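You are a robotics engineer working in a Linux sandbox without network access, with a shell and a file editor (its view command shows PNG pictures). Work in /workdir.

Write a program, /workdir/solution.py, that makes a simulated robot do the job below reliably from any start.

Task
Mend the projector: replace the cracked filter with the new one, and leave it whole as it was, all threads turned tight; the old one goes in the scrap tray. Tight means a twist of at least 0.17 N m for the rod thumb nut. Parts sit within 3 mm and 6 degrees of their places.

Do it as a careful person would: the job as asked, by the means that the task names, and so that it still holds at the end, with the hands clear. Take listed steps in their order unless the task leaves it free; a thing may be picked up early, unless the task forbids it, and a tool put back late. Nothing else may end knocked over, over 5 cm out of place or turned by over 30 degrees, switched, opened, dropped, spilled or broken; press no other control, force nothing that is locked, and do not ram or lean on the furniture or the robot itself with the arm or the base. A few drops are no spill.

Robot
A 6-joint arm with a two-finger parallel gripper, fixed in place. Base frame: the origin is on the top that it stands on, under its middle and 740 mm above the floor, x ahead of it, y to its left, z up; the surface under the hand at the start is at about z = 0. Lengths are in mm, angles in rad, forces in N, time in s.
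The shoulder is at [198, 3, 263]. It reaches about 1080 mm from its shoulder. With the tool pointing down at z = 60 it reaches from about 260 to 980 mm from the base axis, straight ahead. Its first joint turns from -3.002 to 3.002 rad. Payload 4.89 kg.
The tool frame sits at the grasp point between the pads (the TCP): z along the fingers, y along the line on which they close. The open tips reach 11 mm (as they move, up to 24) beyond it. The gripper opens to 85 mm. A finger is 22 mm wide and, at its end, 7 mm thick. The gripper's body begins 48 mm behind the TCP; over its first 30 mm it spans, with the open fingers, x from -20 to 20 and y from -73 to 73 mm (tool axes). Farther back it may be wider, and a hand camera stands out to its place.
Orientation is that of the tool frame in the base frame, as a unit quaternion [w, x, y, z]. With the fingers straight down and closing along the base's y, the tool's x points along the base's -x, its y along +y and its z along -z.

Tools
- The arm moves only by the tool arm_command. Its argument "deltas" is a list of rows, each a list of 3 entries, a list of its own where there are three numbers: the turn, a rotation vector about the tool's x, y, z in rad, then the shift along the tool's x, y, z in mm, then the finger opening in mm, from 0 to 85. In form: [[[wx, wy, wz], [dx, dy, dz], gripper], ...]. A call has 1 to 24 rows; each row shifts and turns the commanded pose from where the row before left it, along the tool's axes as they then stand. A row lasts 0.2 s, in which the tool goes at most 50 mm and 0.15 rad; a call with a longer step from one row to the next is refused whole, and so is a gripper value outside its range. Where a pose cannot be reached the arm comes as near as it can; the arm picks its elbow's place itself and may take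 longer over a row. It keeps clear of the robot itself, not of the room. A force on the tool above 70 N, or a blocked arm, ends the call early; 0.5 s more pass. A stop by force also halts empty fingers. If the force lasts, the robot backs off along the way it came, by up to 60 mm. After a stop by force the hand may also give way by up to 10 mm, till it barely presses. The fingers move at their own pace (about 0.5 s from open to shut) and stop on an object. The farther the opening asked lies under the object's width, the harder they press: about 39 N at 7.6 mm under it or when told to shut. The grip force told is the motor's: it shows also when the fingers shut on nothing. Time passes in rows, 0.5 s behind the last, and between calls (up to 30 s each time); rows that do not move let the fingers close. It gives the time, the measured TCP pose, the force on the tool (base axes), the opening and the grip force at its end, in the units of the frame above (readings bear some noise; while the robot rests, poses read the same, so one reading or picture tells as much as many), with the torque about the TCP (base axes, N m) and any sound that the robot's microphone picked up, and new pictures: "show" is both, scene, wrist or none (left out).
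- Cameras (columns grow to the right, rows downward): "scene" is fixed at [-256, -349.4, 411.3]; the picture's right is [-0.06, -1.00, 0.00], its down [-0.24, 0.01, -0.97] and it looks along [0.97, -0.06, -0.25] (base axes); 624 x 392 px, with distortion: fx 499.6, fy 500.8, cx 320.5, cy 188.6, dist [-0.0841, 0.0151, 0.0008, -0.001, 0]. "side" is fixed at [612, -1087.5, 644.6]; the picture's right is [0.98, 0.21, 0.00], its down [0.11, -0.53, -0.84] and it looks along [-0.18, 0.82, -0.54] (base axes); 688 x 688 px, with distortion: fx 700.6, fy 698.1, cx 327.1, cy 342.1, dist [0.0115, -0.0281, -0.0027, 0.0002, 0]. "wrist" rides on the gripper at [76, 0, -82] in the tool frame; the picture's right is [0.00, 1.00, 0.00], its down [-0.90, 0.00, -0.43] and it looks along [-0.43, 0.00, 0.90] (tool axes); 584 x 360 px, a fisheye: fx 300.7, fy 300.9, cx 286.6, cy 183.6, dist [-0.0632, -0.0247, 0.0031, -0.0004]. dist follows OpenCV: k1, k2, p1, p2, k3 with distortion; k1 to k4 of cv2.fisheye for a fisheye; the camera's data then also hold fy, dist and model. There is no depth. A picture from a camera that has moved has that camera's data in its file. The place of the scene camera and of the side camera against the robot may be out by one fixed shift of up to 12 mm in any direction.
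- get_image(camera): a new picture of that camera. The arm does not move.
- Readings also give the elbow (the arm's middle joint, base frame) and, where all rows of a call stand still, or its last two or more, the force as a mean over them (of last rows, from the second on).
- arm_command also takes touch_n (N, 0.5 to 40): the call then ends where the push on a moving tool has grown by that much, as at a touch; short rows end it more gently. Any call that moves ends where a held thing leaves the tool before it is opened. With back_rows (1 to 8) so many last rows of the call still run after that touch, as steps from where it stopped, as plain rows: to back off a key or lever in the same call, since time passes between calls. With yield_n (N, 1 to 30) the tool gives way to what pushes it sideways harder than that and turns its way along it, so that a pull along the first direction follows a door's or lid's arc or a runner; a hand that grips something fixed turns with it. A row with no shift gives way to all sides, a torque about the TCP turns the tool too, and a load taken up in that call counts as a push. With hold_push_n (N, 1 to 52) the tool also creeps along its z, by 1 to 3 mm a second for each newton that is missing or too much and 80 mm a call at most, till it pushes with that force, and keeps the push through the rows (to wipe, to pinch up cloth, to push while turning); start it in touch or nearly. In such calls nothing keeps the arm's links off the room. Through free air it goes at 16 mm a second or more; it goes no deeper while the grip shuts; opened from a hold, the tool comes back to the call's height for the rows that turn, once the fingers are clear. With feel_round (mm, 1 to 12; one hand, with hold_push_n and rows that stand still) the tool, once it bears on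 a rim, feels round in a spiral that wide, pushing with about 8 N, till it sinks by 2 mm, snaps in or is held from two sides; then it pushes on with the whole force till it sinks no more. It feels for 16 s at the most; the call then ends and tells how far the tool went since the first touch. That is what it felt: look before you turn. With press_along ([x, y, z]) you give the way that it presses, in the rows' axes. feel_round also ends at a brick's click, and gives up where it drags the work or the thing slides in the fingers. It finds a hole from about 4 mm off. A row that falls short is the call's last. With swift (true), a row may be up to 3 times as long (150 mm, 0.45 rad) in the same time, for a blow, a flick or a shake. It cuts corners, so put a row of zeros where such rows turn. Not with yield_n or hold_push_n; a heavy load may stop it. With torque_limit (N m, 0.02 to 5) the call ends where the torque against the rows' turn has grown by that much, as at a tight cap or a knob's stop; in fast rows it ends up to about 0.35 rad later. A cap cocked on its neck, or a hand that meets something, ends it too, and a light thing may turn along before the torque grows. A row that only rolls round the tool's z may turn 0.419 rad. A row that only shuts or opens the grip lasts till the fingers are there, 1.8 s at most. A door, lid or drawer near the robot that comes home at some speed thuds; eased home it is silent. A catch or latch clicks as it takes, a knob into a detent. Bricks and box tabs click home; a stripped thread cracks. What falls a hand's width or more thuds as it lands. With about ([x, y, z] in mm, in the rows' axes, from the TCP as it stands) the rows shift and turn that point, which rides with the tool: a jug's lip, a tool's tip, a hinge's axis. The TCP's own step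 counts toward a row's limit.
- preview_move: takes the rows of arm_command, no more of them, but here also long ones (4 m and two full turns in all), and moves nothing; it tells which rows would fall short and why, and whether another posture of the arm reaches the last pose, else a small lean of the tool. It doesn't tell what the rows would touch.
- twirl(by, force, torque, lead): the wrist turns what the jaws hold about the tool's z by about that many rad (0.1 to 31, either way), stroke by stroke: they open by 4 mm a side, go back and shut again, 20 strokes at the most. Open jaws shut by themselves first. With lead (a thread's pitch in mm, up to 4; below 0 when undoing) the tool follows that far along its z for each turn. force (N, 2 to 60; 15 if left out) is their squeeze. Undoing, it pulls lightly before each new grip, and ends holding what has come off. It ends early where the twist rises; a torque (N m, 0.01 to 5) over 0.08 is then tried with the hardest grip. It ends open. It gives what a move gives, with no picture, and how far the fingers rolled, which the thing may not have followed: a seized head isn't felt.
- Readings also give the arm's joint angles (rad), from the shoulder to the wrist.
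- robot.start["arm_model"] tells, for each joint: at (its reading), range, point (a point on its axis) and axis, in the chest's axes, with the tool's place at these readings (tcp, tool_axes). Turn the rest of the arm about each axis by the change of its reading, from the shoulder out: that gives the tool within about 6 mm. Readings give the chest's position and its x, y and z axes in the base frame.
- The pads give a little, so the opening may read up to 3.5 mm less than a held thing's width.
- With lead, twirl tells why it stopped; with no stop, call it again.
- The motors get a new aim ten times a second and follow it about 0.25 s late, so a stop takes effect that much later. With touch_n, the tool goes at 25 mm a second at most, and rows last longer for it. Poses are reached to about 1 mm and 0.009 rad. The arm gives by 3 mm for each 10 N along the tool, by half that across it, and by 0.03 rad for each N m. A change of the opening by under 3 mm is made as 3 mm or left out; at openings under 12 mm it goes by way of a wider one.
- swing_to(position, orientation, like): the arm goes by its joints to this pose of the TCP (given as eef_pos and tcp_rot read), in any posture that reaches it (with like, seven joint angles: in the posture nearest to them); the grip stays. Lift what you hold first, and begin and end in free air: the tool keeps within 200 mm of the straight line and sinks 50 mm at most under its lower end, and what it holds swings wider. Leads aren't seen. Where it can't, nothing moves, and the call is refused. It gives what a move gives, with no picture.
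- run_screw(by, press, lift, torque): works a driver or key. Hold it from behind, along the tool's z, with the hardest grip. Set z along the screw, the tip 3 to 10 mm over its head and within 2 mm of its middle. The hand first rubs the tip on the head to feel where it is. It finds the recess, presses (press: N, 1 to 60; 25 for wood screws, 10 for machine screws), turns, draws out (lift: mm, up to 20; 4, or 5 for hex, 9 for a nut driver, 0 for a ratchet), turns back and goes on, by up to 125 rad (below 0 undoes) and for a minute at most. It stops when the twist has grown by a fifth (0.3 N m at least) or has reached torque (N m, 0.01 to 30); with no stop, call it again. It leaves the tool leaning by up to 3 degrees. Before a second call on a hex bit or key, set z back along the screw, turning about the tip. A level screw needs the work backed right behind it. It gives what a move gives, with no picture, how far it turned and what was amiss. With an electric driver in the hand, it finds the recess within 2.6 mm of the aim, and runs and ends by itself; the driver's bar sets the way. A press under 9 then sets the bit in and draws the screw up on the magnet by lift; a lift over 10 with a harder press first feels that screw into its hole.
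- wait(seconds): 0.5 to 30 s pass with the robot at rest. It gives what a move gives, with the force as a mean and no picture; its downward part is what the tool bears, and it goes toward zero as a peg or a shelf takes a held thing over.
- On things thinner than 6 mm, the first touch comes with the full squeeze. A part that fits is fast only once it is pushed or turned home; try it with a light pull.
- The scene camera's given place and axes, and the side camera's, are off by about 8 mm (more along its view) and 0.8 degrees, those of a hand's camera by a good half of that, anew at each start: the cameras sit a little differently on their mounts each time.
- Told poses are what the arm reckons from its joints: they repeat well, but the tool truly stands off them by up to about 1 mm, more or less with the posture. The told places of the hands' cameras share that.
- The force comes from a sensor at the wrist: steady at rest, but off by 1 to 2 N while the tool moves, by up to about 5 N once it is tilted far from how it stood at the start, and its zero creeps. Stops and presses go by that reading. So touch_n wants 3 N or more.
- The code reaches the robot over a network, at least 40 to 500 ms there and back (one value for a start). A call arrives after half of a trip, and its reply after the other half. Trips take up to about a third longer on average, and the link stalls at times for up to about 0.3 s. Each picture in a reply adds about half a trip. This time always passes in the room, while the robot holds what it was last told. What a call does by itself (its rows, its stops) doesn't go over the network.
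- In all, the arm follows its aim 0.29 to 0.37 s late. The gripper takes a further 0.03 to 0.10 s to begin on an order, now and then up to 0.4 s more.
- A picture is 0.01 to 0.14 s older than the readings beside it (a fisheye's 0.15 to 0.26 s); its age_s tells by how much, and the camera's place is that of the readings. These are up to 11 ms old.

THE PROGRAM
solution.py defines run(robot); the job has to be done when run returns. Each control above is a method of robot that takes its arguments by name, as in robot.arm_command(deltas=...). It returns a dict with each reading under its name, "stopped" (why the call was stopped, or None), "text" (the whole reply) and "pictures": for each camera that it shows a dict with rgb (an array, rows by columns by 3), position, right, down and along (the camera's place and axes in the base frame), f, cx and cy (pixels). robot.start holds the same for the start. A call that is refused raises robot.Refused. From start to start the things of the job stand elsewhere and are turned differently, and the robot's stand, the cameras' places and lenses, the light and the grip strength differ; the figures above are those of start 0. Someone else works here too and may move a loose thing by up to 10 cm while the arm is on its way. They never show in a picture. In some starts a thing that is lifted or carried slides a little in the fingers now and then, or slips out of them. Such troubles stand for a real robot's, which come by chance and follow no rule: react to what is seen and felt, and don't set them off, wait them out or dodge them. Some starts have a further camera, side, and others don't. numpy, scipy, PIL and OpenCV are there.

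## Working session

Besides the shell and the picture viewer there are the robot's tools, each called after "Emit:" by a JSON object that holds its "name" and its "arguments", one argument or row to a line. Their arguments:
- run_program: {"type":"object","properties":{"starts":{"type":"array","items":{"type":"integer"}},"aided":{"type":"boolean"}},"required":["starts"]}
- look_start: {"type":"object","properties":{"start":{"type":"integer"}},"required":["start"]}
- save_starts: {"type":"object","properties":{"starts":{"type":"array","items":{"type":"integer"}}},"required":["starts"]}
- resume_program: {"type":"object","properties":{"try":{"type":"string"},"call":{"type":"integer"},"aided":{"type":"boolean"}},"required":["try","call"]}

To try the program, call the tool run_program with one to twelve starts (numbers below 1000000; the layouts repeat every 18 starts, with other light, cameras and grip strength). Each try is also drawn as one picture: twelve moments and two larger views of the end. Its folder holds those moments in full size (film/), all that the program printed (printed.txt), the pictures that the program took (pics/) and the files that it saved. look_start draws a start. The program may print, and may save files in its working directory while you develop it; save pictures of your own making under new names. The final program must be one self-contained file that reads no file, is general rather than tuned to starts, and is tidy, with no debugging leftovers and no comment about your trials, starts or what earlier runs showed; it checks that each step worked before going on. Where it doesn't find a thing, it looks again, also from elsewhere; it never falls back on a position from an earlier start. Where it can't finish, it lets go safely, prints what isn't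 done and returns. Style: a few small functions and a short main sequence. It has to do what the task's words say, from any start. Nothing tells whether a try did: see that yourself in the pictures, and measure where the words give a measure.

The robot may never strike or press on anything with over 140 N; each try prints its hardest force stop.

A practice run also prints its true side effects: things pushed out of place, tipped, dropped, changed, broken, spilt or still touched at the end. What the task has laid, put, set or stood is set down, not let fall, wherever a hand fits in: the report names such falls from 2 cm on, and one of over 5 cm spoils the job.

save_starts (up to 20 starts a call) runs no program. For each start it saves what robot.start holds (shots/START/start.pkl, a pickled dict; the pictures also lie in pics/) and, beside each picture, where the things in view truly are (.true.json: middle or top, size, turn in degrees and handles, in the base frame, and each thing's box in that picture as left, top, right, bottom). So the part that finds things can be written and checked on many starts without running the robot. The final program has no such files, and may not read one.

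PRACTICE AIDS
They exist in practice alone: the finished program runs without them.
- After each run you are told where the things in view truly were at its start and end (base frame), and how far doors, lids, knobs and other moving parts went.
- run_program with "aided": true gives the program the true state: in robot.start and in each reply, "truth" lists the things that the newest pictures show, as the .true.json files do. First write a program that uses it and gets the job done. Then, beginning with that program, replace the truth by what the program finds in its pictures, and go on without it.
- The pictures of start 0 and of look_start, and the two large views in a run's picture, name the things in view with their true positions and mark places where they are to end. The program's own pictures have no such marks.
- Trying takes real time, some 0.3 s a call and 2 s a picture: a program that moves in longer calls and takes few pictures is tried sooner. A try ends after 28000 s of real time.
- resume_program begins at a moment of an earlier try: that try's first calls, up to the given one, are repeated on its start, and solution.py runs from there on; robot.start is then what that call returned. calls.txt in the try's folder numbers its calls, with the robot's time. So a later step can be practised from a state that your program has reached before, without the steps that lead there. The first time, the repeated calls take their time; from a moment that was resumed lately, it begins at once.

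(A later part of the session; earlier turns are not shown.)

```bash
cd /workdir; grep -v "travel\|costs\|PREVIEW" runs/013_start9/log.txt | sed 's/array//g; s/rod thumb/nut/g' | cut -c1-230 | sed -n '/== scrap_filter/,$p'
```

```text
#75 494s == scrap_filter []
#84 512s seen scrap tray TRAY [ 313.34 -444.83    0.  ] [ 0.   90.07] 1.0 lead [ 316.1  -448.79]
#84 512s TRUTH [['new filte', [122.0, -346.0, 9.0], -53.0, 0], ['nut', [345.0, -224.0, 8.0], 19.0, 0], ['nut', [229.0, -396.0, 8.0], -15.0, 0], ['cracked f', [258.0, -285.0, 85.0], -90.0, 0]]
#87 519s on rods FITTED_FILTER [[1.0, ([-0.36, -0.51, -1.58])]]
#91 525s hover 1.0 [0.36 0.37 1.47] [ 257.76 -285.52   98.72] [90.02  0.  ]
#95 532s straddle 0.42 [ 0.04  0.12 -0.42]
#96 534s grip 44.1 34.1 [0.8, -0.3, 1.8]
#100 541s hover 0.6 [-0.18 -1.67 -0.3 ] [ 313.56 -444.67   28.08] [90.07  0.11]
#102 546s set down -1.48 [313.7, -445.4, 26.6] 0.11
#104 549s == scrap_filter []
#113 564s seen scrap tray TRAY [ 313.33 -444.93    0.  ] [ 0.   90.09] 1.0 lead [ 305.73 -459.88]
#113 564s TRUTH [['new filte', [122.0, -346.0, 9.0], -53.0, 0], ['nut', [345.0, -224.0, 8.0], 19.0, 0], ['nut', [229.0, -396.0, 8.0], -15.0, 0], ['cracked f', [314.0, -445.0, 13.0], -90.0, 0]]
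#116 571s on rods FITTED_FILTER [[1.0, ([ -0.8 ,  -1.36, -23.29])]]
#119 576s on rods FITTED_FILTER [[1.0, ([  0.63,  -0.78, -21.37])]]
#122 581s on rods FITTED_FILTER [[1.0, ([  0.63,  -0.07, -21.41])]]
#131 599s seen cracked filter FILTER [ 313.86 -444.99    3.89] [ 0.79 90.57] 0.99 lead [ 315.8  -447.93]
#131 599s TRUTH [['new filte', [122.0, -346.0, 9.0], -53.0, 0], ['nut', [345.0, -224.0, 8.0], 19.0, 0], ['nut', [229.0, -396.0, 8.0], -15.0, 0], ['cracked f', [314.0, -445.0, 13.0], -90.0, 0]]
#131 599s == fit_filter []
#134 606s on rods FITTED_FILTER [[1.0, ([ -0.73,  -1.36, -23.14])]]
#137 612s on rods FITTED_FILTER [[1.0, ([  0.59,  -0.84, -21.85])]]
#140 617s on rods FITTED_FILTER [[1.0, ([  0.44,  -0.06, -21.24])]]
#149 634s seen new filter FILTER [ 313.61 -445.02    3.93] [ 0.61 90.48] 0.99 lead [ 315.67 -447.87]
#167 678s seen new filter FILTER [ 122.46 -346.78   -0.61] [  0.64 127.11] 0.99 lead [ 122.56 -346.15]
#167 678s TRUTH [['new filte', [122.0, -346.0, 9.0], -53.0, 0], ['nut', [345.0, -224.0, 8.0], 19.0, 0], ['nut', [229.0, -396.0, 8.0], -15.0, 0], ['cracked f', [314.0, -445.0, 13.0], -90.0, 0]]
#172 686s hover 0.89 [-0.02 -0.36  0.09] [ 122.37 -346.79   23.69] [127.11   0.  ]
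#177 694s straddle 0.61 [0.03 0.29 0.61]
#178 696s grip 44.1 34.7 [0.8, 1.3, 10.8]
#182 704s in hand [ 0.06 -0.05 24.39] -0.08 0.75 was [-0.09  0.04 25.01]
#185 710s slide on -0.09 [0.13 0.17] [0.6, -1.1, 0.6]
#187 713s == fit_filter []
#190 717s on rods FITTED_FILTER [[1.0, ([-0.4 , -0.54, -1.57])]]
#190 717s == fit_nut [-34.0]
#193 721s on rods NUT [[0.24, ([ 1.77, -0.83,  4.76])]]
#196 726s on rods NUT [[0.21, ([ 3.26, -2.33, -4.42])]]
#199 732s on rods NUT [[0.13, ([-6.67, -1.7 , 22.99])]]
#208 749s seen nut NUT [ 228.77 -396.38   -0.13] [2.87 0.2 ] 0.96 lead [ 229.26 -396.72]
#208 749s TRUTH [['new filte', [258.0, -285.0, 85.0], -89.0, 0], ['nut', [345.0, -224.0, 8.0], 19.0, 0], ['nut', [229.0, -396.0, 8.0], -15.0, 0], ['cracked f', [314.0, -445.0, 13.0], -90.0, 0]]
#213 758s hover 1.0 [ 0.07  0.34 -0.39] [ 228.69 -395.99   26.2 ] [129.46   0.  ]
#218 766s straddle 0.3 [ 0.31 -0.51  0.3 ]
#219 767s grip 24.4 35.3 [0.6, -1.0, 1.0]
#223 775s in hand [ 0.41 -0.22 26.21] -0.19 0.97 was [ 0.17  0.   26.53]
#226 780s slide on -0.01 [ 0.04 -0.29] [0.9, -0.9, 0.9]
#228 783s == fit_nut [-34.0]
#231 788s on rods NUT [[0.75, ([ 0.8 ,  0.95, 10.38])]]
#234 791s on rods NUT [[0.75, ([ 0.7 ,  0.82, 10.01])]]
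#239 800s straddle 0.15 [ 0.07 -0.19  0.15]
#240 823s twirl it has come off its thread and is still held -5.76 [258.4, -319.3, 136.4]
#241 824s grip 24.8 42.0 [-0.1, -0.7, -0.2]
#244 831s SOUND {'heard': 'thud'}
#244 831s INDUCED DROP [219.8, -384.7, 102.9]
#244 831s SETBACK the part slipped out of the fingers
#244 831s == fit_nut [-34.0]
#247 837s on rods NUT [[0.25, ([-12.55, -19.18, -37.04])]]
#250 842s on rods NUT [[0.22, ([ 12.62, -19.14, -36.97])]]
#253 847s on rods NUT [[0.22, ([-12.68,  -7.82,  33.03])]]
#264 870s seen nut NUT [ 213.27 -324.26    2.35] [28.31 -5.84] 0.75 lead [ 207.76 -325.69]
#264 870s TRUTH [['new filte', [258.0, -285.0, 85.0], -89.0, 0], ['nut', [345.0, -224.0, 8.0], 19.0, 0], ['nut', [208.0, -326.0, 10.0], -29.0, 166], ['cracked f', [314.0, -445.0, 13.0], -90.0, 0]]
#269 881s hover 0.84 [-1.7  -1.93 -5.21] [ 209.61 -325.27   27.74] [-147.41    0.  ]
#271 885s straddle 1.06 [ 0.19 -0.23  1.06]
#272 887s grip 25.2 41.7 [-0.3, -1.5, 3.2]
#277 901s set down -0.79 [141.0, -403.9, 28.1] 27.95
#279 904s == fit_nut [-34.0]
#282 909s on rods NUT [[0.21, ([-2.74, -4.94, -8.71])]]
#285 914s on rods NUT [[0.21, ([ 3.09, -3.59, -7.75])]]
#288 920s on rods NUT [[0.16, ([ 3.45, -2.76,  5.95])]]
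#297 938s seen nut NUT [ 148.3  -394.35   14.86] [179.39 107.86] 0.99 lead [ 148.64 -394.13]
#297 938s TRUTH [['new filte', [258.0, -285.0, 85.0], -89.0, 0], ['nut', [345.0, -224.0, 8.0], 19.0, 0], ['nut', [148.0, -394.0, 8.0], -161.0, 180], ['cracked f', [314.0, -445.0, 13.0], -90.0, 0]]
#319 954s hover 1.0 [-0.12 -0.48 -0.  ] [ 148.71 -391.08   28.51] [83.41 17.19]
#322 960s straddle 0.09 [-0.21 -0.32  0.09]
#323 961s grip 24.8 42.1 [0.9, -1.4, 0.8]
#328 974s set down 0.28 [54.7, -420.1, 22.7] 57.3
#330 976s == fit_nut [-34.0]
#333 983s on rods NUT [[0.17, ([-2.42, -4.62, -7.86])]]
#336 988s on rods NUT [[0.19, ([ 2.81, -2.12, -3.81])]]
#339 993s on rods NUT [[0.23, ([-11.28,  -7.85,  30.4 ])]]
#349 1012s seen nut NUT [ 345.05 -224.16   -0.64] [ 1.18 -0.16] 0.99 lead [ 344.68 -224.22]
#349 1012s TRUTH [['new filte', [258.0, -285.0, 85.0], -89.0, 0], ['nut', [345.0, -224.0, 8.0], 19.0, 0], ['nut', [44.0, -406.0, 12.0], -167.0, 90], ['cracked f', [314.0, -445.0, 13.0], -90.0, 0]]
#354 1023s hover 1.0 [-0.42  0.07 -0.28] [ 344.91 -224.25   25.7 ] [17.17  0.  ]
#359 1032s straddle 0.0 [-0.21 -0.15 -0.  ]
#360 1033s grip 25.2 41.4 [0.2, -0.9, 0.8]
#364 1042s in hand [ 0.32 -0.44 25.5 ] 0.02 0.91 was [ 0.13 -0.06 26.34]
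#370 1050s slide on -0.1 [-0.43  0.04] [0.8, -0.8, 0.8]
#372 1053s == fit_nut [-34.0]
#375 1058s on rods NUT [[0.73, ([ 1.01,  1.52, 11.03])]]
#378 1062s on rods NUT [[0.75, ([ 1.17,  1.48, 10.48])]]
#386 1073s straddle 0.27 [-0.33  0.21  0.27]
#387 1136s twirl None -7.21 [258.1, -318.9, 131.9]
#388 1222s twirl None -9.48 [257.9, -319.1, 133.7]
#389 1252s twirl it turns too hard, or the strokes slip, at about 0.51 N m -2.39 [257.6, -318.9, 133.8]
#391 1254s SETBACK the nut does not come off
#391 1254s == fit_nut [-34.0]
#394 1260s on rods NUT [[0.71, ([ 0.93,  1.3 , 10.41])]]
#397 1264s on rods NUT [[0.71, ([ 0.95,  1.34, 10.51])]]
#402 1272s straddle 0.55 [ 0.27 -0.09  0.55]
#403 1305s twirl it turns too hard, or the strokes slip, at about 0.48 N m -3.12 [258.3, -319.2, 132.1]
#405 1308s SETBACK the nut does not come off
#405 1308s == fit_nut [-34.0]
#408 1314s on rods NUT [[0.75, ([ 1.03,  1.48, 10.49])]]
#411 1317s on rods NUT [[0.74, ([ 1.34,  1.45, 11.02])]]
#418 1328s straddle 0.43 [-0.13 -0.39  0.43]
#419 1391s twirl None -7.21 [258.5, -319.0, 132.3]
#420 1476s twirl None -9.48 [257.5, -318.3, 133.8]
#421 1508s twirl it has come off its thread and is still held -4.89 [257.8, -319.2, 140.6]
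#422 1509s grip 24.8 41.9 [0.3, -0.2, -1.7]
#427 1520s INDUCED DROP [384.5, -300.2, 34.2]
#427 1520s set down 8.25 [384.5, -300.2, 34.2] 1.34
#429 1522s == fit_nut [-34.0]
#432 1530s on rods NUT [[0.27, ([-13.15, -20.47, -40.33])]]
#435 1535s on rods NUT [[0.21, ([ 3.22, -2.11, -4.48])]]
#438 1540s on rods NUT [[0.22, ([-10.83,  -7.44,  30.13])]]
#447 1558s seen nut NUT [ 385.51 -301.54   -0.94] [ 3.6  -0.14] 0.98 lead [ 385.36 -301.28]
#447 1558s TRUTH [['new filte', [258.0, -285.0, 85.0], -89.0, 0], ['nut', [385.0, -301.0, 8.0], 170.0, 0], ['nut', [44.0, -406.0, 12.0], -167.0, 90], ['cracked f', [314.0, -445.0, 13.0], -90.0, 0]]
#451 1565s hover 1.0 [-0.15  0.18  0.08] [ 385.14 -301.2    25.39] [154.12   0.  ]
#456 1574s straddle 0.41 [-0.04 -0.2   0.41]
#457 1576s grip 24.8 40.7 [0.3, 0.1, -0.5]
#461 1583s in hand [-0.56 -0.32 25.58] -0.06 0.92 was [-0.09  0.07 26.54]
#464 1588s slide on -0.48 [ 0.06 -0.59] [0.6, -0.8, -0.1]
#466 1591s == fit_nut [-34.0]
#469 1596s on rods NUT [[0.73, ([ 0.94,  1.35, 10.23])]]
#472 1600s on rods NUT [[0.73, ([ 1.01,  1.46, 10.4 ])]]
#479 1610s straddle 0.25 [ 0.17  0.01 -0.25]
#480 1645s twirl it has come off its thread and is still held -5.76 [258.2, -319.1, 135.9]
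#481 1646s grip 24.8 41.8 [-0.1, 0.0, -1.0]
#484 1654s INDUCED DROP [180.4, -485.5, 67.8]
#484 1654s SETBACK the part slipped out of the fingers
#484 1654s == fit_nut [-34.0]
#487 1660s on rods NUT [[0.25, ([-12.72, -19.5 , -38.03])]]
#490 1665s on rods NUT [[0.24, ([  3.62,  -4.78, -10.24])]]
#493 1670s on rods NUT [[0.25, ([-11.71,  -7.76,  31.6 ])]]
#502 1688s seen nut NUT [ 183.42 -481.23   -0.45] [2.12 0.  ] 0.99 lead [ 183.64 -481.78]
#502 1688s TRUTH [['new filte', [258.0, -285.0, 85.0], -89.0, 0], ['nut', [183.0, -480.0, 8.0], 90.0, 0], ['nut', [44.0, -406.0, 12.0], -167.0, 90], ['cracked f', [314.0, -445.0, 13.0], -90.0, 0]]
#506 1695s hover 1.0 [ 0.11  0.11 -0.54] [ 183.39 -480.93   25.9 ] [123.23   0.  ]
#508 1700s straddle 0.6 [ 0.11 -0.07  0.6 ]
#509 1701s grip 24.8 35.5 [0.1, -0.3, 0.5]
#512 1708s SOUND {'heard': 'thud'}
#512 1708s INDUCED DROP [253.4, -339.0, 152.2]
#512 1708s SETBACK the part slipped out of the fingers
#512 1708s == fit_nut [-34.0]
#515 1712s on rods NUT [[0.17, ([ -3.82,  -6.71, -13.32])]]
#518 1717s on rods NUT [[0.27, ([ 2.21, -4.07, -6.84])]]
#521 1723s on rods NUT [[0.14, ([-9.46, -6.46, 26.92])]]
#530 1740s seen nut NUT [ 319.16 -203.43   14.98] [179.62 -62.06] 0.98 lead [ 324.57 -198.76]
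#530 1740s TRUTH [['new filte', [258.0, -285.0, 85.0], -89.0, 0], ['nut', [319.0, -203.0, 8.0], -180.0, 180], ['nut', [44.0, -406.0, 12.0], -167.0, 90], ['cracked f', [314.0, -446.0, 13.0], -90.0, 0]]
#540 1758s hover 0.79 [-0.31 -0.07 -0.24] [ 326.01 -195.54   28.31] [49.31 34.38]
#542 1763s straddle 0.59 [-0.01 -0.16  0.59]
#543 1764s grip 24.8 41.9 [-0.5, 0.4, 1.0]
#548 1777s set down -0.2 [391.4, -170.6, 22.3] 57.3
#550 1780s == fit_nut [-34.0]
#553 1786s on rods NUT [[0.24, ([-14.48, -23.02, -47.39])]]
#556 1791s on rods NUT [[0.25, ([ 3.15, -4.16, -8.14])]]
#559 1796s on rods NUT [[0.16, ([ 0.04,  0.25, 11.24])]]
#598 1848s seen nut NUT [ 400.72 -159.64   12.12] [ 90.75 -25.5 ] 0.86 lead [ 408.1  -148.43]
#598 1848s TRUTH [['new filte', [258.0, -285.0, 85.0], -89.0, 0], ['nut', [404.0, -152.0, 13.0], 155.0, 90], ['nut', [44.0, -406.0, 12.0], -167.0, 90], ['cracked f', [314.0, -446.0, 13.0], -90.0, 0]]
#602 1856s hover 0.58 [ 0.26  1.1  -1.9 ] [ 404.56 -149.05   30.46] [-97.85  17.19]
#604 1860s straddle 0.34 [ 0.54 -0.35  0.34]
#605 1862s grip 26.9 41.8 [1.0, 0.4, 0.9]
#616 1877s set down -1.07 [435.4, -115.6, 29.3] 37.82
#618 1879s == fit_nut [-34.0]
#622 1892s on rods NUT [[0.17, ([ -2.9 ,  -5.65, -10.12])]]
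#625 1897s on rods NUT [[0.22, ([ 3.27, -2.18, -4.8 ])]]
#628 1902s on rods NUT [[0.25, ([-0.09, -6.53, 11.68])]]
#656 1929s seen nut NUT [  41.48 -395.09   12.94] [90.32 12.72] 0.79 lead [  43.52 -406.94]
#656 1929s TRUTH [['new filte', [258.0, -285.0, 85.0], -89.0, 0], ['nut', [438.0, -116.0, 8.0], 123.0, 0], ['nut', [44.0, -406.0, 12.0], -167.0, 90], ['cracked f', [314.0, -446.0, 13.0], -90.0, 0]]
#660 1936s hover 0.89 [-0.56 -0.33 -0.92] [  45.54 -413.09   29.25] [102.7   34.38]
#662 1941s straddle 0.35 [ 0.26 -0.31 -0.35]
#663 1943s grip 24.4 41.4 [-1.4, 1.0, -0.3]
#680 1961s set down -0.37 [53.8, -502.7, 26.0] 34.38
#682 1964s == withdraw []
```

```bash
cd /workdir && ls runs && wc -l dev/p*.py && cat dev/p1_vision.py
```

```text
002_start0
003_start0
004_start0
004_start1
004_start10
004_start11
004_start12
004_start15
004_start17
004_start2
004_start3
004_start5
004_start6
004_start7
005_start0
005_start1
005_start10
005_start11
005_start17
005_start5
006_start10
007_start10
008_start5
009_start5
010_start5
011_start10
011_start12
011_start17
011_start5
011_start6
011_start9
012_start10
012_start12
012_start17
012_start5
012_start6
012_start9
013_start17
013_start9
  362 dev/p1_vision.py
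  226 dev/p2_hand.py
  373 dev/p3_job.py
   58 dev/p4_dev.py
 1019 total
"""Mend the projector: undo its two thumb nuts, swap the cracked filter for the new one, tighten the nuts."""
from collections import namedtuple
from itertools import chain, combinations, product

import cv2
import numpy as np
from scipy import ndimage
from scipy.optimize import least_squares
from scipy.spatial.transform import Rotation

# Sizes of the parts (mm); heights are those of undersides, above the bench.
ROD_X, ROD_TOP, THREAD_START = 34.0, 112.0, 100.0
FILTER_SEAT, FILTER_TOP, NUT_SEAT, TRAY_FLOOR = 76.0, 88.0, 94.0, 4.0
PITCH = 1.0
TIGHT = 0.30  # N m; the task asks for 0.17 at least

# Heights of the tool point for passing over the projector, and over everything on the bench.
NEAR, HIGH = 150.0, 340.0
ROUNDS = 14  # attempts at one step


class Setback(Exception):
    """Something went wrong, and the step is to be tried again."""


# ---------------------------------------------------------------- poses (4 x 4 matrices)

def frame(position=(0, 0, 0), turn=(0, 0, 0)):
    pose = np.eye(4)
    pose[:3, :3], pose[:3, 3] = Rotation.from_rotvec(turn).as_matrix(), position
    return pose


def upright(xy, z, heading=0.0):
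    return frame((xy[0], xy[1], z), (0, 0, heading))


def downward(xy, z, heading):
    """The tool pointing down, with its camera side toward the heading."""
    return upright(xy, z, heading) @ frame(turn=(np.pi, 0, 0))


def place(pose, points):
    return np.asarray(points, float) @ pose[:3, :3].T + pose[:3, 3]


def xy_of(pose):
    return pose[:2, 3]


def heading_of(pose):
    return np.arctan2(pose[1, 0], pose[0, 0])


def tilt_of(pose):
    return np.arccos(np.clip(pose[2, 2], -1, 1))


def turn_of(pose):
    return Rotation.from_matrix(pose[:3, :3]).as_rotvec()


def at_height(pose, z):
    return frame((0, 0, z - pose[2, 3])) @ pose


def raised(pose, rise):
    return frame((0, 0, rise)) @ pose


def apart(a, b):
    return np.linalg.norm(xy_of(a) - xy_of(b))


def along(angle):
    return np.stack([np.cos(angle), np.sin(angle)], -1)


def wrap(angle):
    return (angle + np.pi) % (2 * np.pi) - np.pi


def grid(centre, half, cell, z):
    steps = np.arange(-half, half + cell, cell)
    x, y = np.meshgrid(centre[0] + steps, centre[1] + steps)
    return np.stack([x, y, np.full_like(x, z)], -1)


# ---------------------------------------------------------------- what the parts look like

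# An outline has a row for each edge point: its place, its outward normal, the normal of the face that it
# bounds, the colour that is stronger inside and, for a rim that shows only against the background, the slant
# from which it shows beyond the wall.
BRASS, BLUE, RED, DARK = (.5, .5, -1), (-.5, -.5, 1), (1, -.5, -.5), (-.2, -.2, -.2)


def circle(radius, z, colour, face=1, rim=0.0, count=48):
    normals = along(np.arange(count) * 2 * np.pi / count)
    return np.array([[radius * u, radius * v, z, u, v, 0, 0, 0, face, *colour, rim] for u, v in normals])


def rectangle(half_x, half_y, z, colour, face=1, rim=0.0):
    rows = [[s * half_x, t * half_y, z, s, 0] for s in (-1, 1) for t in np.linspace(-.8, .8, 9)]
    rows += [[t * half_x, s * half_y, z, 0, s] for s in (-1, 1) for t in np.linspace(-.85, .85, 15)]
    return np.array([[*row, 0, 0, 0, face, *colour, rim] for row in rows])


def moved(outline, pose):
    normals = outline[:, 3:9].reshape(-1, 3) @ pose[:3, :3].T
    return np.c_[place(pose, outline[:, :3]), normals.reshape(-1, 6), outline[:, 9:]]


def at_rods(outline, z=0.0):
    return np.vstack([moved(outline, frame((x, 0, z))) for x in (-ROD_X, ROD_X)])


KNURL = np.vstack([circle(12.0, 15, BRASS, 1, .25), circle(12.0, 4.2, BRASS, -1, .25),
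                   circle(3.6, 14.8, BLUE, 1, count=24), circle(3.6, .3, BLUE, -1, count=24)])
GLASS = circle(13.6, 11, BLUE)
PLATE = np.vstack([GLASS, rectangle(42, 22, 11.5, BLUE), at_rods(circle(3.6, 18, DARK, count=24)),
                   circle(13.6, 0, DARK, -1), rectangle(42, 22, 0, BLUE, -1), at_rods(circle(3.6, 0, DARK, -1, count=24))])
RIMS = np.vstack([rectangle(62.5, 47.5, 22, RED, 1, .02), rectangle(62.5, 47.5, 0, RED, -1, .02)])

# How far a pose may be off a guess, along and about its own axes.
FLAT = (10, 10, 0, 0, 0, .2)           # a thing that stands at a known height
RAISED = (10, 10, 10, 0, 0, .2)        # an upright thing whose height is in doubt
LOOSE = (10, 10, 10, .3, .3, .2)       # a thing that may have fallen
THREADED = (.5, .5, 5, 0, 0, 0)        # a thing somewhere along the rods
PINCHED = (4, 1, 4, 0, 0, .02)         # a thing that can slide between the pads

# A kind of thing: its outline; the colour, height and diameter of the patch that it is noticed by; the turn after
# which it looks the same again; how it may lie; its width; and the share of its outline that pictures have to show.
Kind = namedtuple("Kind", "outline colour height diameter period spread width least")
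NUT = Kind(KNURL, BRASS, 9, 25, 0, LOOSE, 24.5, .65)
FILTER = Kind(PLATE, BLUE, 11, 27, np.pi, LOOSE, 44, .6)
FILTER_FACE_DOWN = FILTER._replace(colour=DARK, height=0)
FITTED_FILTER = FILTER._replace(outline=GLASS, least=.7)
TRAY = Kind(RIMS, RED, 12, 128, np.pi, FLAT, 95, .45)
PROJECTOR = Kind(np.vstack([moved(GLASS, frame((0, 0, FILTER_SEAT))), at_rods(KNURL, NUT_SEAT)]),
                 BLUE, FILTER_SEAT + 11, 27, np.pi, RAISED, 44, .75)

Thing = namedtuple("Thing", "share kind pose")


def strength(rgb, bench, colour):
    """How strongly each pixel has the colour, whatever the light; DARK stands for a dark spot on a pale plate."""
    if colour == DARK:
        return 3 * ndimage.black_tophat(ndimage.gaussian_filter(np.maximum(rgb / bench @ BLUE, 0), 1), 27)
    r, g, b = np.moveaxis(np.log(rgb + 8), -1, 0)
    if colour == BRASS:
        return g - b - np.log(bench[1] / bench[2]) - np.maximum(r - g - .4, 0) - np.maximum(g - r, 0)
    return r - g - abs(g - b) / 2 if colour == RED else 1.5 * (b - np.maximum(r, g))


# ---------------------------------------------------------------- pictures

class View:
    """One picture; mount is the camera's shift and turn from its told place."""

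    def __init__(self, picture, mount=np.zeros(6)):
        self.lens, self.mount = picture, mount
        self.rgb = cv2.GaussianBlur(picture["rgb"].astype(np.float32), (0, 0), .6)
        self.origin = np.array(picture["position"], float)
        self.axes = np.array([picture["right"], picture["down"], picture["along"]], float)
        self.bench = self.bench_colour()
        self.floor = self.floor_heights()

    def project(self, points, mount=None):
        mount, lens = self.mount if mount is None else mount, self.lens
        seen = ((points - self.origin) @ self.axes.T - mount[:3]) @ Rotation.from_rotvec(mount[3:]).as_matrix()
        off = np.hypot(seen[..., 0], seen[..., 1]) + 1e-9
        angle = np.arctan2(off, seen[..., 2])
        fisheye = lens.get("model") == "fisheye"
        radius = angle if fisheye else np.tan(angle)
        radius = radius * (1 + sum(k * radius ** (2 * i + 2)
                                   for i, k in enumerate(lens.get("dist", [])[:4 if fisheye else 2])))
        pixels = seen[..., :2] * (radius / off)[..., None] * [lens["f"], lens.get("fy", lens["f"])]
        return np.where((angle < (1.1 if fisheye else .8))[..., None], pixels + [lens["cx"], lens["cy"]], -99)

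    def sightline(self, point, heights):
        """Where the ray that shows this point passes these heights."""
        ray = point - self.origin - self.mount[:3] @ self.axes
        return point + np.outer(heights - point[2], ray / ray[2])

    def colours(self, pixels):
        return cv2.remap(self.rgb, pixels.astype(np.float32), None, cv2.INTER_LINEAR)

    def bench_colour(self):
        """The commonest beige of the picture."""
        rgb = cv2.blur(self.rgb, (9, 9))[::4, ::4].reshape(-1, 3) + 1
        warmth = np.log(rgb[:, :2].mean(1) / rgb[:, 2])
        beige = (warmth > .03) & (warmth < .5) & (abs(np.log(rgb[:, 0] / rgb[:, 1])) < .3) & (rgb.sum(1) > 120)
        if beige.sum() < 50:
            return np.median(rgb, 0)
        return np.median(rgb[beige & (warmth >= np.percentile(warmth[beige], 60))], 0)

    def floor_heights(self):
        """For each pixel, the height down to which its ray is known to be free: to bare bench, or to the tray."""
        smooth = cv2.GaussianBlur(self.rgb, (0, 0), 1.4)
        r, g, b = np.moveaxis(np.log((smooth + 8) / (self.bench + 8)), -1, 0)
        light = (r + g + b) / 3
        plain = cv2.morphologyEx(light, cv2.MORPH_GRADIENT, np.ones((3, 3), np.uint8)) < .06
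        bare = plain & (abs((r + g) / 2 - b) < .075) & (abs(r - g) < .07) & (light > -.8)
        floor = np.full(bare.shape, np.inf, np.float32)
        for mask, height, least in ((strength(smooth, self.bench, RED) > .35, 24, 900), (bare, 0, 6000)):
            labels, _ = ndimage.label(ndimage.binary_opening(mask, np.ones((5, 5))))
            floor[(labels > 0) & (np.bincount(labels.ravel())[labels] > least)] = height
        return floor

    def floor_behind(self, points):
        pixels = np.moveaxis(self.project(points)[..., ::-1], -1, 0)
        return ndimage.map_coordinates(self.floor, pixels, order=0, cval=np.inf)


def patches(view, kind, centre, half):
    """Middles of the patches with the kind's colour and about its size, were it standing on the bench."""
    cell = kind.diameter / 20
    points = grid(centre, half, cell, kind.height)
    level, found = strength(view.colours(view.project(points)), view.bench, kind.colour), []
    for threshold in (.6, .35, .2):
        mask = ndimage.binary_fill_holes(ndimage.binary_closing(level > threshold, iterations=2))
        labels, _ = ndimage.label(ndimage.binary_opening(mask, iterations=2))
        sizes = 2 * cell * np.sqrt(np.bincount(labels.ravel()) / np.pi) / kind.diameter
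        least, most = (.55, 1.9) if kind.spread is LOOSE else (.7, 1.3)
        found += [points[labels == label].mean(0) for label in np.flatnonzero((least < sizes) & (sizes < most))]
    return distinct(found, kind.diameter / 3)


def distinct(points, gap):
    kept = []
    for point in points:
        if all(np.linalg.norm(point - other) > gap for other in kept):
            kept.append(point)
    return kept


def crossings(views, kind, centre, half):
    """The points where the rays to a patch of the kind meet from two views, the closest meetings first."""
    heights = np.arange(ROD_TOP + 25)
    rays = [[view.sightline(point, heights) for point in patches(view, kind, centre, half)] for view in views]
    meetings = []
    for first, second in chain.from_iterable(product(*pair) for pair in combinations(rays, 2)):
        gaps = np.linalg.norm(first - second, axis=1)
        meetings += [(gaps.min(), *(first + second)[gaps.argmin()] / 2)] * int(gaps.min() < 4)
    return distinct((np.array(point) for _, *point in sorted(meetings)), 5)


def edge_profiles(view, outline, pose, reach):
    """For each edge point that shows: its row, pixel and normal, and the fall of its colour across the edge."""
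    points, normals, faces, colours, rims = np.split(moved(outline, pose), [3, 6, 9, 12], axis=1)
    pixels, sight = view.project(points), view.origin - points
    distance = np.linalg.norm(sight, axis=1)
    tangent = view.project(points + .1 * np.cross(faces, normals)) - pixels
    across = tangent[:, ::-1] * [1, -1] / (np.linalg.norm(tangent, axis=1, keepdims=True) + 1e-9)
    outward = view.project(points + .1 * (normals + np.sign(rims) * faces)) - pixels
    across *= np.sign((outward * across).sum(1, keepdims=True))
    side, face = ((vectors * sight).sum(1) / distance for vectors in (normals, faces))
    shows = np.where(rims[:, 0], np.where(face > 0, side < .02, side > rims[:, 0]), face > .25)
    shows &= ((pixels > 4) & (pixels < np.array(view.rgb.shape[1::-1]) - 5)).all(1)
    span = np.ceil(max(3, reach * view.lens["f"] / distance.mean()))
    steps = np.arange(-span, span + .1, .5)
    levels = (view.colours(pixels[:, None] + steps[:, None] * across[:, None]) / view.bench * colours[:, None]).sum(2)
    fall = -2 * ndimage.gaussian_filter1d(levels, 1.6, 1, 1, mode="nearest")
    return outline[shows], pixels[shows], across[shows], steps, fall[shows]


def find_edges(view, outline, pose, reach):
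    """The edges found within reach (mm) of the outline, and the share of it that lies on an edge."""
    outline, pixels, across, steps, fall = edge_profiles(view, outline, pose, reach)
    peak = np.clip(fall.argmax(1), 1, len(steps) - 2)
    before, top, after = (fall[np.arange(len(peak)), peak + i] for i in (-1, 0, 1))
    shift = steps[peak] + .25 * (before - after) / np.minimum(before - 2 * top + after, -1e-9)
    good = (top >= np.maximum(before, after)) & (top > .018)
    share = (good & (abs(shift) < 1)).sum() / max(len(good), 30)
    return (outline[good, :3], (pixels + shift[:, None] * across)[good], across[good]), share


def misfit(view, edges, pose, mount=None):
    points, pixels, across = edges
    return ((view.project(place(pose, points), mount) - pixels) * across).sum(1)


def solve(errors, spread, start=None):
    """Robust least squares, for values that are expected within their spread of zero."""
    spread = np.array(spread, float)
    start = np.zeros(len(spread)) if start is None else start / np.maximum(spread, 1e-9)
    return spread * least_squares(lambda v: np.append(errors(v * spread), .5 * v), start, loss="soft_l1",
                                  f_scale=.4, max_nfev=15, diff_step=None, ftol=1e-4).x


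def fit(views, kind, guess, spread, reach=5.0):
    """The thing within reach (mm) of the guess whose outline lies best on the edges in these views."""
    change, pose, spread = np.zeros(6), guess, np.multiply(spread, [1, 1, 1, 1, 1, kind.period > 0])
    for part in (1, .7, .45, .25, .15):
        edges = [find_edges(view, kind.outline, pose, reach * part)[0] for view in views]
        if sum(len(found[0]) for found in edges) < 12:
            return Thing(0.0, kind, guess)
        change = solve(lambda v: np.concatenate([misfit(view, found, guess @ frame(v[:3], v[3:]))
                                                 for view, found in zip(views, edges)]), spread, change)
        pose = guess @ frame(change[:3], change[3:])
    return Thing(np.mean(sorted(find_edges(view, kind.outline, pose, 0)[1] for view in views)[-2:]), kind, pose)


def best(things):
    """The best match among them; None if none is good enough."""
    return max((thing for thing in things if thing.share > thing.kind.least),
               key=lambda thing: thing.share, default=None)


def match(views, kind, middle):
    """The thing of this kind that has its patch here, however it is turned; None if there is none."""
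    def likeliest(poses, outline, count):
        def contrast(pose):
            falls = (edge_profiles(view, outline, pose, kind.diameter / 12)[-1] for view in views)
            return sum(np.sqrt(np.maximum(fall.max(1), 0)).sum() / max(len(fall), 30) for fall in falls)
        return sorted(poses, key=contrast)[-count:]

    def spins(pose):
        return [pose @ frame(turn=(0, 0, angle)) for angle in np.arange(0, kind.period + .01, .1)]

    guesses = [frame(middle, (*tilt * along(2.4 * i), 0)) @ frame((0, 0, -kind.height))
               for i, tilt in enumerate(np.arccos(np.linspace(1, -1, 150)))]
    if kind.spread is LOOSE:
        round_part = kind.outline[np.hypot(*kind.outline[:, :2].T) < 14]
        guesses = [likeliest(spins(pose), kind.outline, 1)[0] for pose in likeliest(guesses, round_part, 6) + guesses[:1]]
    else:
        guesses = likeliest(spins(guesses[0]), kind.outline, 4)
    return best(fit(views, kind, guess, kind.spread, max(5, kind.diameter / 10)) for guess in guesses)


def spot(views, kind, centre, half):
    """The things of this kind that these views show within half of the centre."""
    if kind.spread is LOOSE:
        middles = crossings(views, kind, centre, half)
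    else:
        middles = distinct(chain.from_iterable(patches(view, kind, centre, half) for view in views), 5)
    return filter(None, (match(views, kind, middle) for middle in middles))


def is_cracked(views, pose):
    """Whether pale lines run across the blue glass of the filter at this pose."""
    view = max(views, key=lambda view: find_edges(view, GLASS, pose, 0)[1])
    points = grid((0, 0), 11.5, .5, 11)
    red, _, blue = np.moveaxis(view.colours(view.project(place(pose, points))), -1, 0)
    lines = ndimage.white_tophat(ndimage.gaussian_filter(red, 1.5), 11) / blue.mean()
    return np.percentile(lines[np.hypot(points[..., 0], points[..., 1]) < 10], 90) > .06


def calibrate(sightings):
    """The wrist camera's mount error and the projector's pose, from views of it as (view, rough pose)."""
    guess = upright(np.mean([xy_of(pose) for _, pose in sightings], 0), 0, heading_of(sightings[0][1]))
    poses = [pose @ frame(turn=(0, 0, np.pi * (pose[:2, 0] @ guess[:2, 0] < 0))) for _, pose in sightings]
    values = np.zeros(12)
    for _ in range(3):
        edges = [(view, find_edges(view, PROJECTOR.outline, pose, 1)[0]) for (view, _), pose in zip(sightings, poses)]
        values = solve(lambda v: np.concatenate([misfit(view, found, guess @ frame(v[6:9], v[9:]), v[:6])
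                                                 for view, found in edges]), (5, 5, 10, .01, .01, .01) + FLAT, values)
        poses = [guess @ frame(values[6:9], values[9:])] * len(poses)
        for view, _ in sightings:
            view.mount = values[:6]
    share = np.mean([find_edges(view, PROJECTOR.outline, poses[0], 0)[1] for view, _ in sightings])
    return values[:6], poses[0], share
```

```bash
cd /workdir && cat dev/p2_hand.py
```

```text
# ---------------------------------------------------------------- the arm

ARM_AXIS, ARM_OFFSET = np.array([60.0, 0.0]), 133.0


def polar(xy):
    x, y = np.moveaxis(xy - ARM_AXIS, -1, 0)
    return np.hypot(x, y), np.arctan2(y, x)


def rest_heading(xy):
    """The tool's heading at this place with the last joint in the middle of its range."""
    radius, bearing = polar(xy)
    return bearing - np.arcsin(np.minimum(ARM_OFFSET / radius, 1)) + np.pi


def roll_of(pose):
    return wrap(heading_of(pose) - rest_heading(xy_of(pose)))


def path(start, goals, step):
    """Tool poses from start by way of the goals, round the arm's axis and within the last joint's range."""
    poses = []
    for pair in zip([start, *goals], goals):
        first, last = (np.r_[polar(xy_of(p)), p[2, 3], rest_heading(xy_of(p)) + roll_of(p),
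                             turn_of(np.linalg.inv(downward((0, 0), 0, heading_of(p))) @ p)] for p in pair)
        change = last - first
        length = np.linalg.norm(change[:3] * [1, max(first[0], last[0]), 1])
        count = int(max(length / step, (abs(change[3]) + np.linalg.norm(change[4:])) / .14)) + 1
        for radius, bearing, z, heading, *lean in np.linspace(first, last, count + 1)[1:]:
            poses.append(downward(ARM_AXIS + radius * along(bearing), z, heading) @ frame(turn=lean))
    return poses


def tip_depth(opening):
    return np.interp(opening, [24, 44, 60, 85], [24.4, 22.3, 19.3, 11.4])


def hand_points(opening):
    """Points on the outside of the fingers, knuckles, palm, wrist and camera, in the tool's frame."""
    half, tip = opening / 2, tip_depth(opening)
    corners = [(11, half + 8, tip), (11, half + 14, tip - 20), (14, half + 20, tip - 36), (14, half + 32, tip - 46),
               (14, (half + 101) / 2, tip / 2 - 60), (14, 69, -75), (38, 25, -62), (40, 30, -150), (55, 45, -240)]
    points = [(a * x, b * y, z) for x, y, z in corners for a in (-1, 0, 1) for b in (-1, 1)]
    return np.array(points + [(x, y, z) for x, z in ((60, -85), (85, -75), (108, -90)) for y in (-20, 0, 20)])


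class Room:
    """A map of the heights down to which the room has been seen to be free."""
    CELL, LEVELS, TALLEST = 5.0, (1, 8, 16, 25, 35, 45, 55, 65, ROD_TOP + 3, 135, 160, 190, 220), 285

    def __init__(self, views=()):
        self.cells, self.views = grid((400, 0), 1000, self.CELL, 0)[..., :2], []
        self.heights = np.full(self.cells.shape[:2], np.inf)
        for view in views:
            self.add(view)

    def add(self, view):
        self.views.append(view)
        near = np.linalg.norm(self.cells - view.origin[:2], axis=-1) < 500
        for z in self.LEVELS:
            doubt = near & (self.heights > z)
            free = view.floor_behind(np.c_[self.cells[doubt], np.full(doubt.sum(), z)]) < z
            self.heights[doubt] = np.where(free, z, self.heights[doubt])
        # No wall can stand between the arm and the places where the bench has been seen.
        seen = (self.heights < 5) | (polar(self.cells)[0] < 100)
        hull = cv2.fillConvexPoly(np.zeros(seen.shape, np.uint8), cv2.convexHull(np.argwhere(seen)[:, ::-1].copy()), 1)
        self.heights[(hull > 0) & (self.heights > self.TALLEST)] = self.TALLEST

    def add_projector(self, pose):
        """Mark its rods, and take the room over it as free, in a funnel."""
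        x, y = np.moveaxis((self.cells - xy_of(pose)) @ pose[:2, :2], -1, 0)
        self.heights = np.minimum(self.heights, np.interp(np.hypot(x, y), [100, 190], [FILTER_TOP, 210], right=np.inf))
        self.heights[np.hypot(abs(x) - ROD_X, y) < 14] = ROD_TOP + 3

    def index(self, points):
        return np.moveaxis((points[..., 1::-1] - self.cells[0, 0, ::-1]) / self.CELL, -1, 0)

    def depths(self, points, margin):
        """How far each point lies under the highest thing that may stand within the margin (mm) of it."""
        heights = ndimage.maximum_filter(self.heights, int(2 * margin / self.CELL) + 1)
        return ndimage.map_coordinates(heights, self.index(points), order=0, cval=np.inf) - points[..., 2]

    def free_spots(self, start, taken):
        """Some places in easy reach, with bare bench round them and on the way there from start; the best first."""
        room = np.min([ndimage.distance_transform_edt(self.heights < 5) * self.CELL]
                      + [np.linalg.norm(self.cells - xy, axis=-1) for xy in taken], 0)
        way = self.index(start + np.multiply.outer(np.linspace(0, 1, 16), self.cells - start))
        cramped = np.maximum(1 - ndimage.map_coordinates(room, way, order=0) / 45, 0).mean(0)
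        radius, bearing = polar(self.cells)
        score = (np.minimum(room, 90) - (.15 + .5 * cramped) * np.linalg.norm(self.cells - start, axis=-1)
                 - .5 * np.maximum(abs(radius - 570) - 170, 0) - 300 * np.maximum(abs(bearing) - 1.6, 0))
        order = np.argsort(np.where(room > 25, -score, np.inf).ravel())[:1500]
        return distinct(self.cells.reshape(-1, 2)[order], 60)[:6]


class Hand:
    """The robot's hand and its camera, with what they have seen and done so far."""

    def __init__(self, robot):
        self.robot, self.state, self.opening, self.load = robot, robot.start, 85.0, None
        self.aim, self.mount, self.room = self.pose(), np.zeros(6), Room()
        self.tried, self.placed = [], []

    def pose(self):
        w, x, y, z = self.state["tcp_rot"]
        return frame(self.state["eef_pos"], Rotation.from_quat([x, y, z, w]).as_rotvec())

    def holds(self):
        return self.state["grip_width"] > self.opening + 4 and self.state["finger_force"] > 8

    def points(self):
        """Points on the hand and its load, in the tool's frame."""
        if not self.load:
            return hand_points(self.opening)
        return np.vstack([hand_points(self.state["grip_width"]), place(self.load.pose, self.load.kind.outline[::3, :3])])

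    def rows(self, poses):
        steps = [np.linalg.inv(a) @ b for a, b in zip([self.aim] + poses, poses)]
        return [[turn_of(step).tolist(), step[:3, 3].tolist(), self.opening] for step in steps]

    def command(self, rows, **options):
        self.state = self.robot.arm_command(deltas=rows, **options)
        if self.load and not self.holds():
            self.load, self.aim = None, self.pose()
            raise Setback("the part slipped out of the fingers")

    def stay(self, **options):
        self.command(self.rows([self.aim]), **options)

    def grip(self, opening):
        self.opening, self.load = float(opening), None
        self.stay()

    def look(self):
        self.stay(show="wrist")
        self.room.add(View(self.state["pictures"]["wrist"], self.mount))
        return self.room.views[-1]

    def advance(self, goals, step, **guard):
        """Go toward these poses in turn; tells whether it got to the last without a stop."""
        rows = self.rows(path(self.aim, goals, step))
        for first in range(0, len(rows), 24):
            self.command(rows[first:first + 24], **guard)
            if self.state["stopped"]:
                break
        error = np.linalg.inv(goals[-1]) @ self.pose()
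        arrived = not self.state["stopped"] and np.linalg.norm(error[:3, 3]) < 6
        # Half of a small error is friction, the other half is taken as drift of the commanded pose.
        self.aim = goals[-1] @ frame(error[:3, 3] / 2, turn_of(error) / 2) if arrived else self.pose()
        return arrived

    def move(self, *goals):
        if not self.advance(goals, 35.0):
            raise Setback("the arm was stopped on its way")

    def settle(self, goal):
        """Go to the pose as exactly as the arm's friction lets it."""
        for _ in range(4):
            self.move(goal)
            if apart(self.pose(), goal) < .35:
                break

    def feel(self, goal, force=6.0):
        """Go slowly up or down to the pose, but stop at a touch that comes again; tells how much was left."""
        left = np.inf
        for _ in range(4):
            arrived = self.advance([goal], 4.0, touch_n=force)
            before, left = left, abs(self.pose()[2, 3] - goal[2, 3])
            if arrived or left > before - 1:
                break
        return left

    def feel_round(self, radius):
        self.stay(hold_push_n=10, feel_round=radius)
        self.aim = self.pose()

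    def twirl(self, sense, torque):
        """Turn a nut in (sense 1) or out (-1) till the robot stops; tells why it did."""
        for _ in range(7):
            self.state = self.robot.twirl(by=31 * sense, lead=PITCH * sense, force=30, torque=torque)
            self.aim = self.pose()
            log("twirl", self.state["stopped"], self.state["fingers rolled"], self.state["eef_pos"])
            if self.state["stopped"]:
                break
        return self.state["stopped"] or ""

    def lowest(self, poses):
        """For each pose, the least height at which the hand and its load are seen to have room; HIGH at most."""
        depths = self.room.depths(np.array([place(at_height(pose, 0), self.points()) for pose in poses]), 15)
        return np.minimum(depths.max(1) + 10, HIGH)

    def crowding(self, poses):
        """For each pose, how much of the room close round the hand is not seen to be free."""
        points = np.array([place(pose, self.points()) for pose in poses])
        return sum((self.room.depths(points, margin) > 2).sum(1) for margin in (0, 5, 10, 20)) / 60

    def reaches(self, *goals):
        poses = path(self.aim, goals, 35.0)
        poses = poses[::-(len(poses) // 24 + 1)][::-1]
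        return "every row is in reach" in self.robot.preview_move(deltas=self.rows(poses))["text"]

    def route(self, goal, *beyond):
        """A way to above the goal that keeps low where there is room; None if no such way is in reach."""
        track = [at_height(self.aim, 0)] + path(at_height(self.aim, 0), [at_height(goal, 0)], 25.0)
        least = min(self.aim[2, 3], goal[2, 3])
        needed = ndimage.maximum_filter1d(self.lowest(track), 3) if len(track) > 2 else np.zeros(2)
        for low, high in ((0, HIGH), (0, 280), (0, 230), (0, NEAR), (NEAR, HIGH), (230, HIGH)):
            heights = np.clip(needed, max(low, least), max(high, least))
            way = [at_height(pose, z) for pose, z in zip(track, heights)]
            way.append(at_height(goal, max(goal[2, 3], min(heights[-1], NEAR))))
            if self.reaches(*way, goal, *beyond):
                return way
        return None

    def travel(self, goal, *beyond):
        """Go to the pose, if it and those beyond it are in reach; tells whether they are."""
        way = self.route(goal, *beyond)
        if way:
            log("travel", [round(p[2, 3]) for p in way], goal[:3, 3])
            self.move(*way)
            if way[-1][2, 3] > goal[2, 3] + 1 and self.feel(goal, 7.0) > 3:
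                raise Setback("something is in the way")
        return way is not None
```

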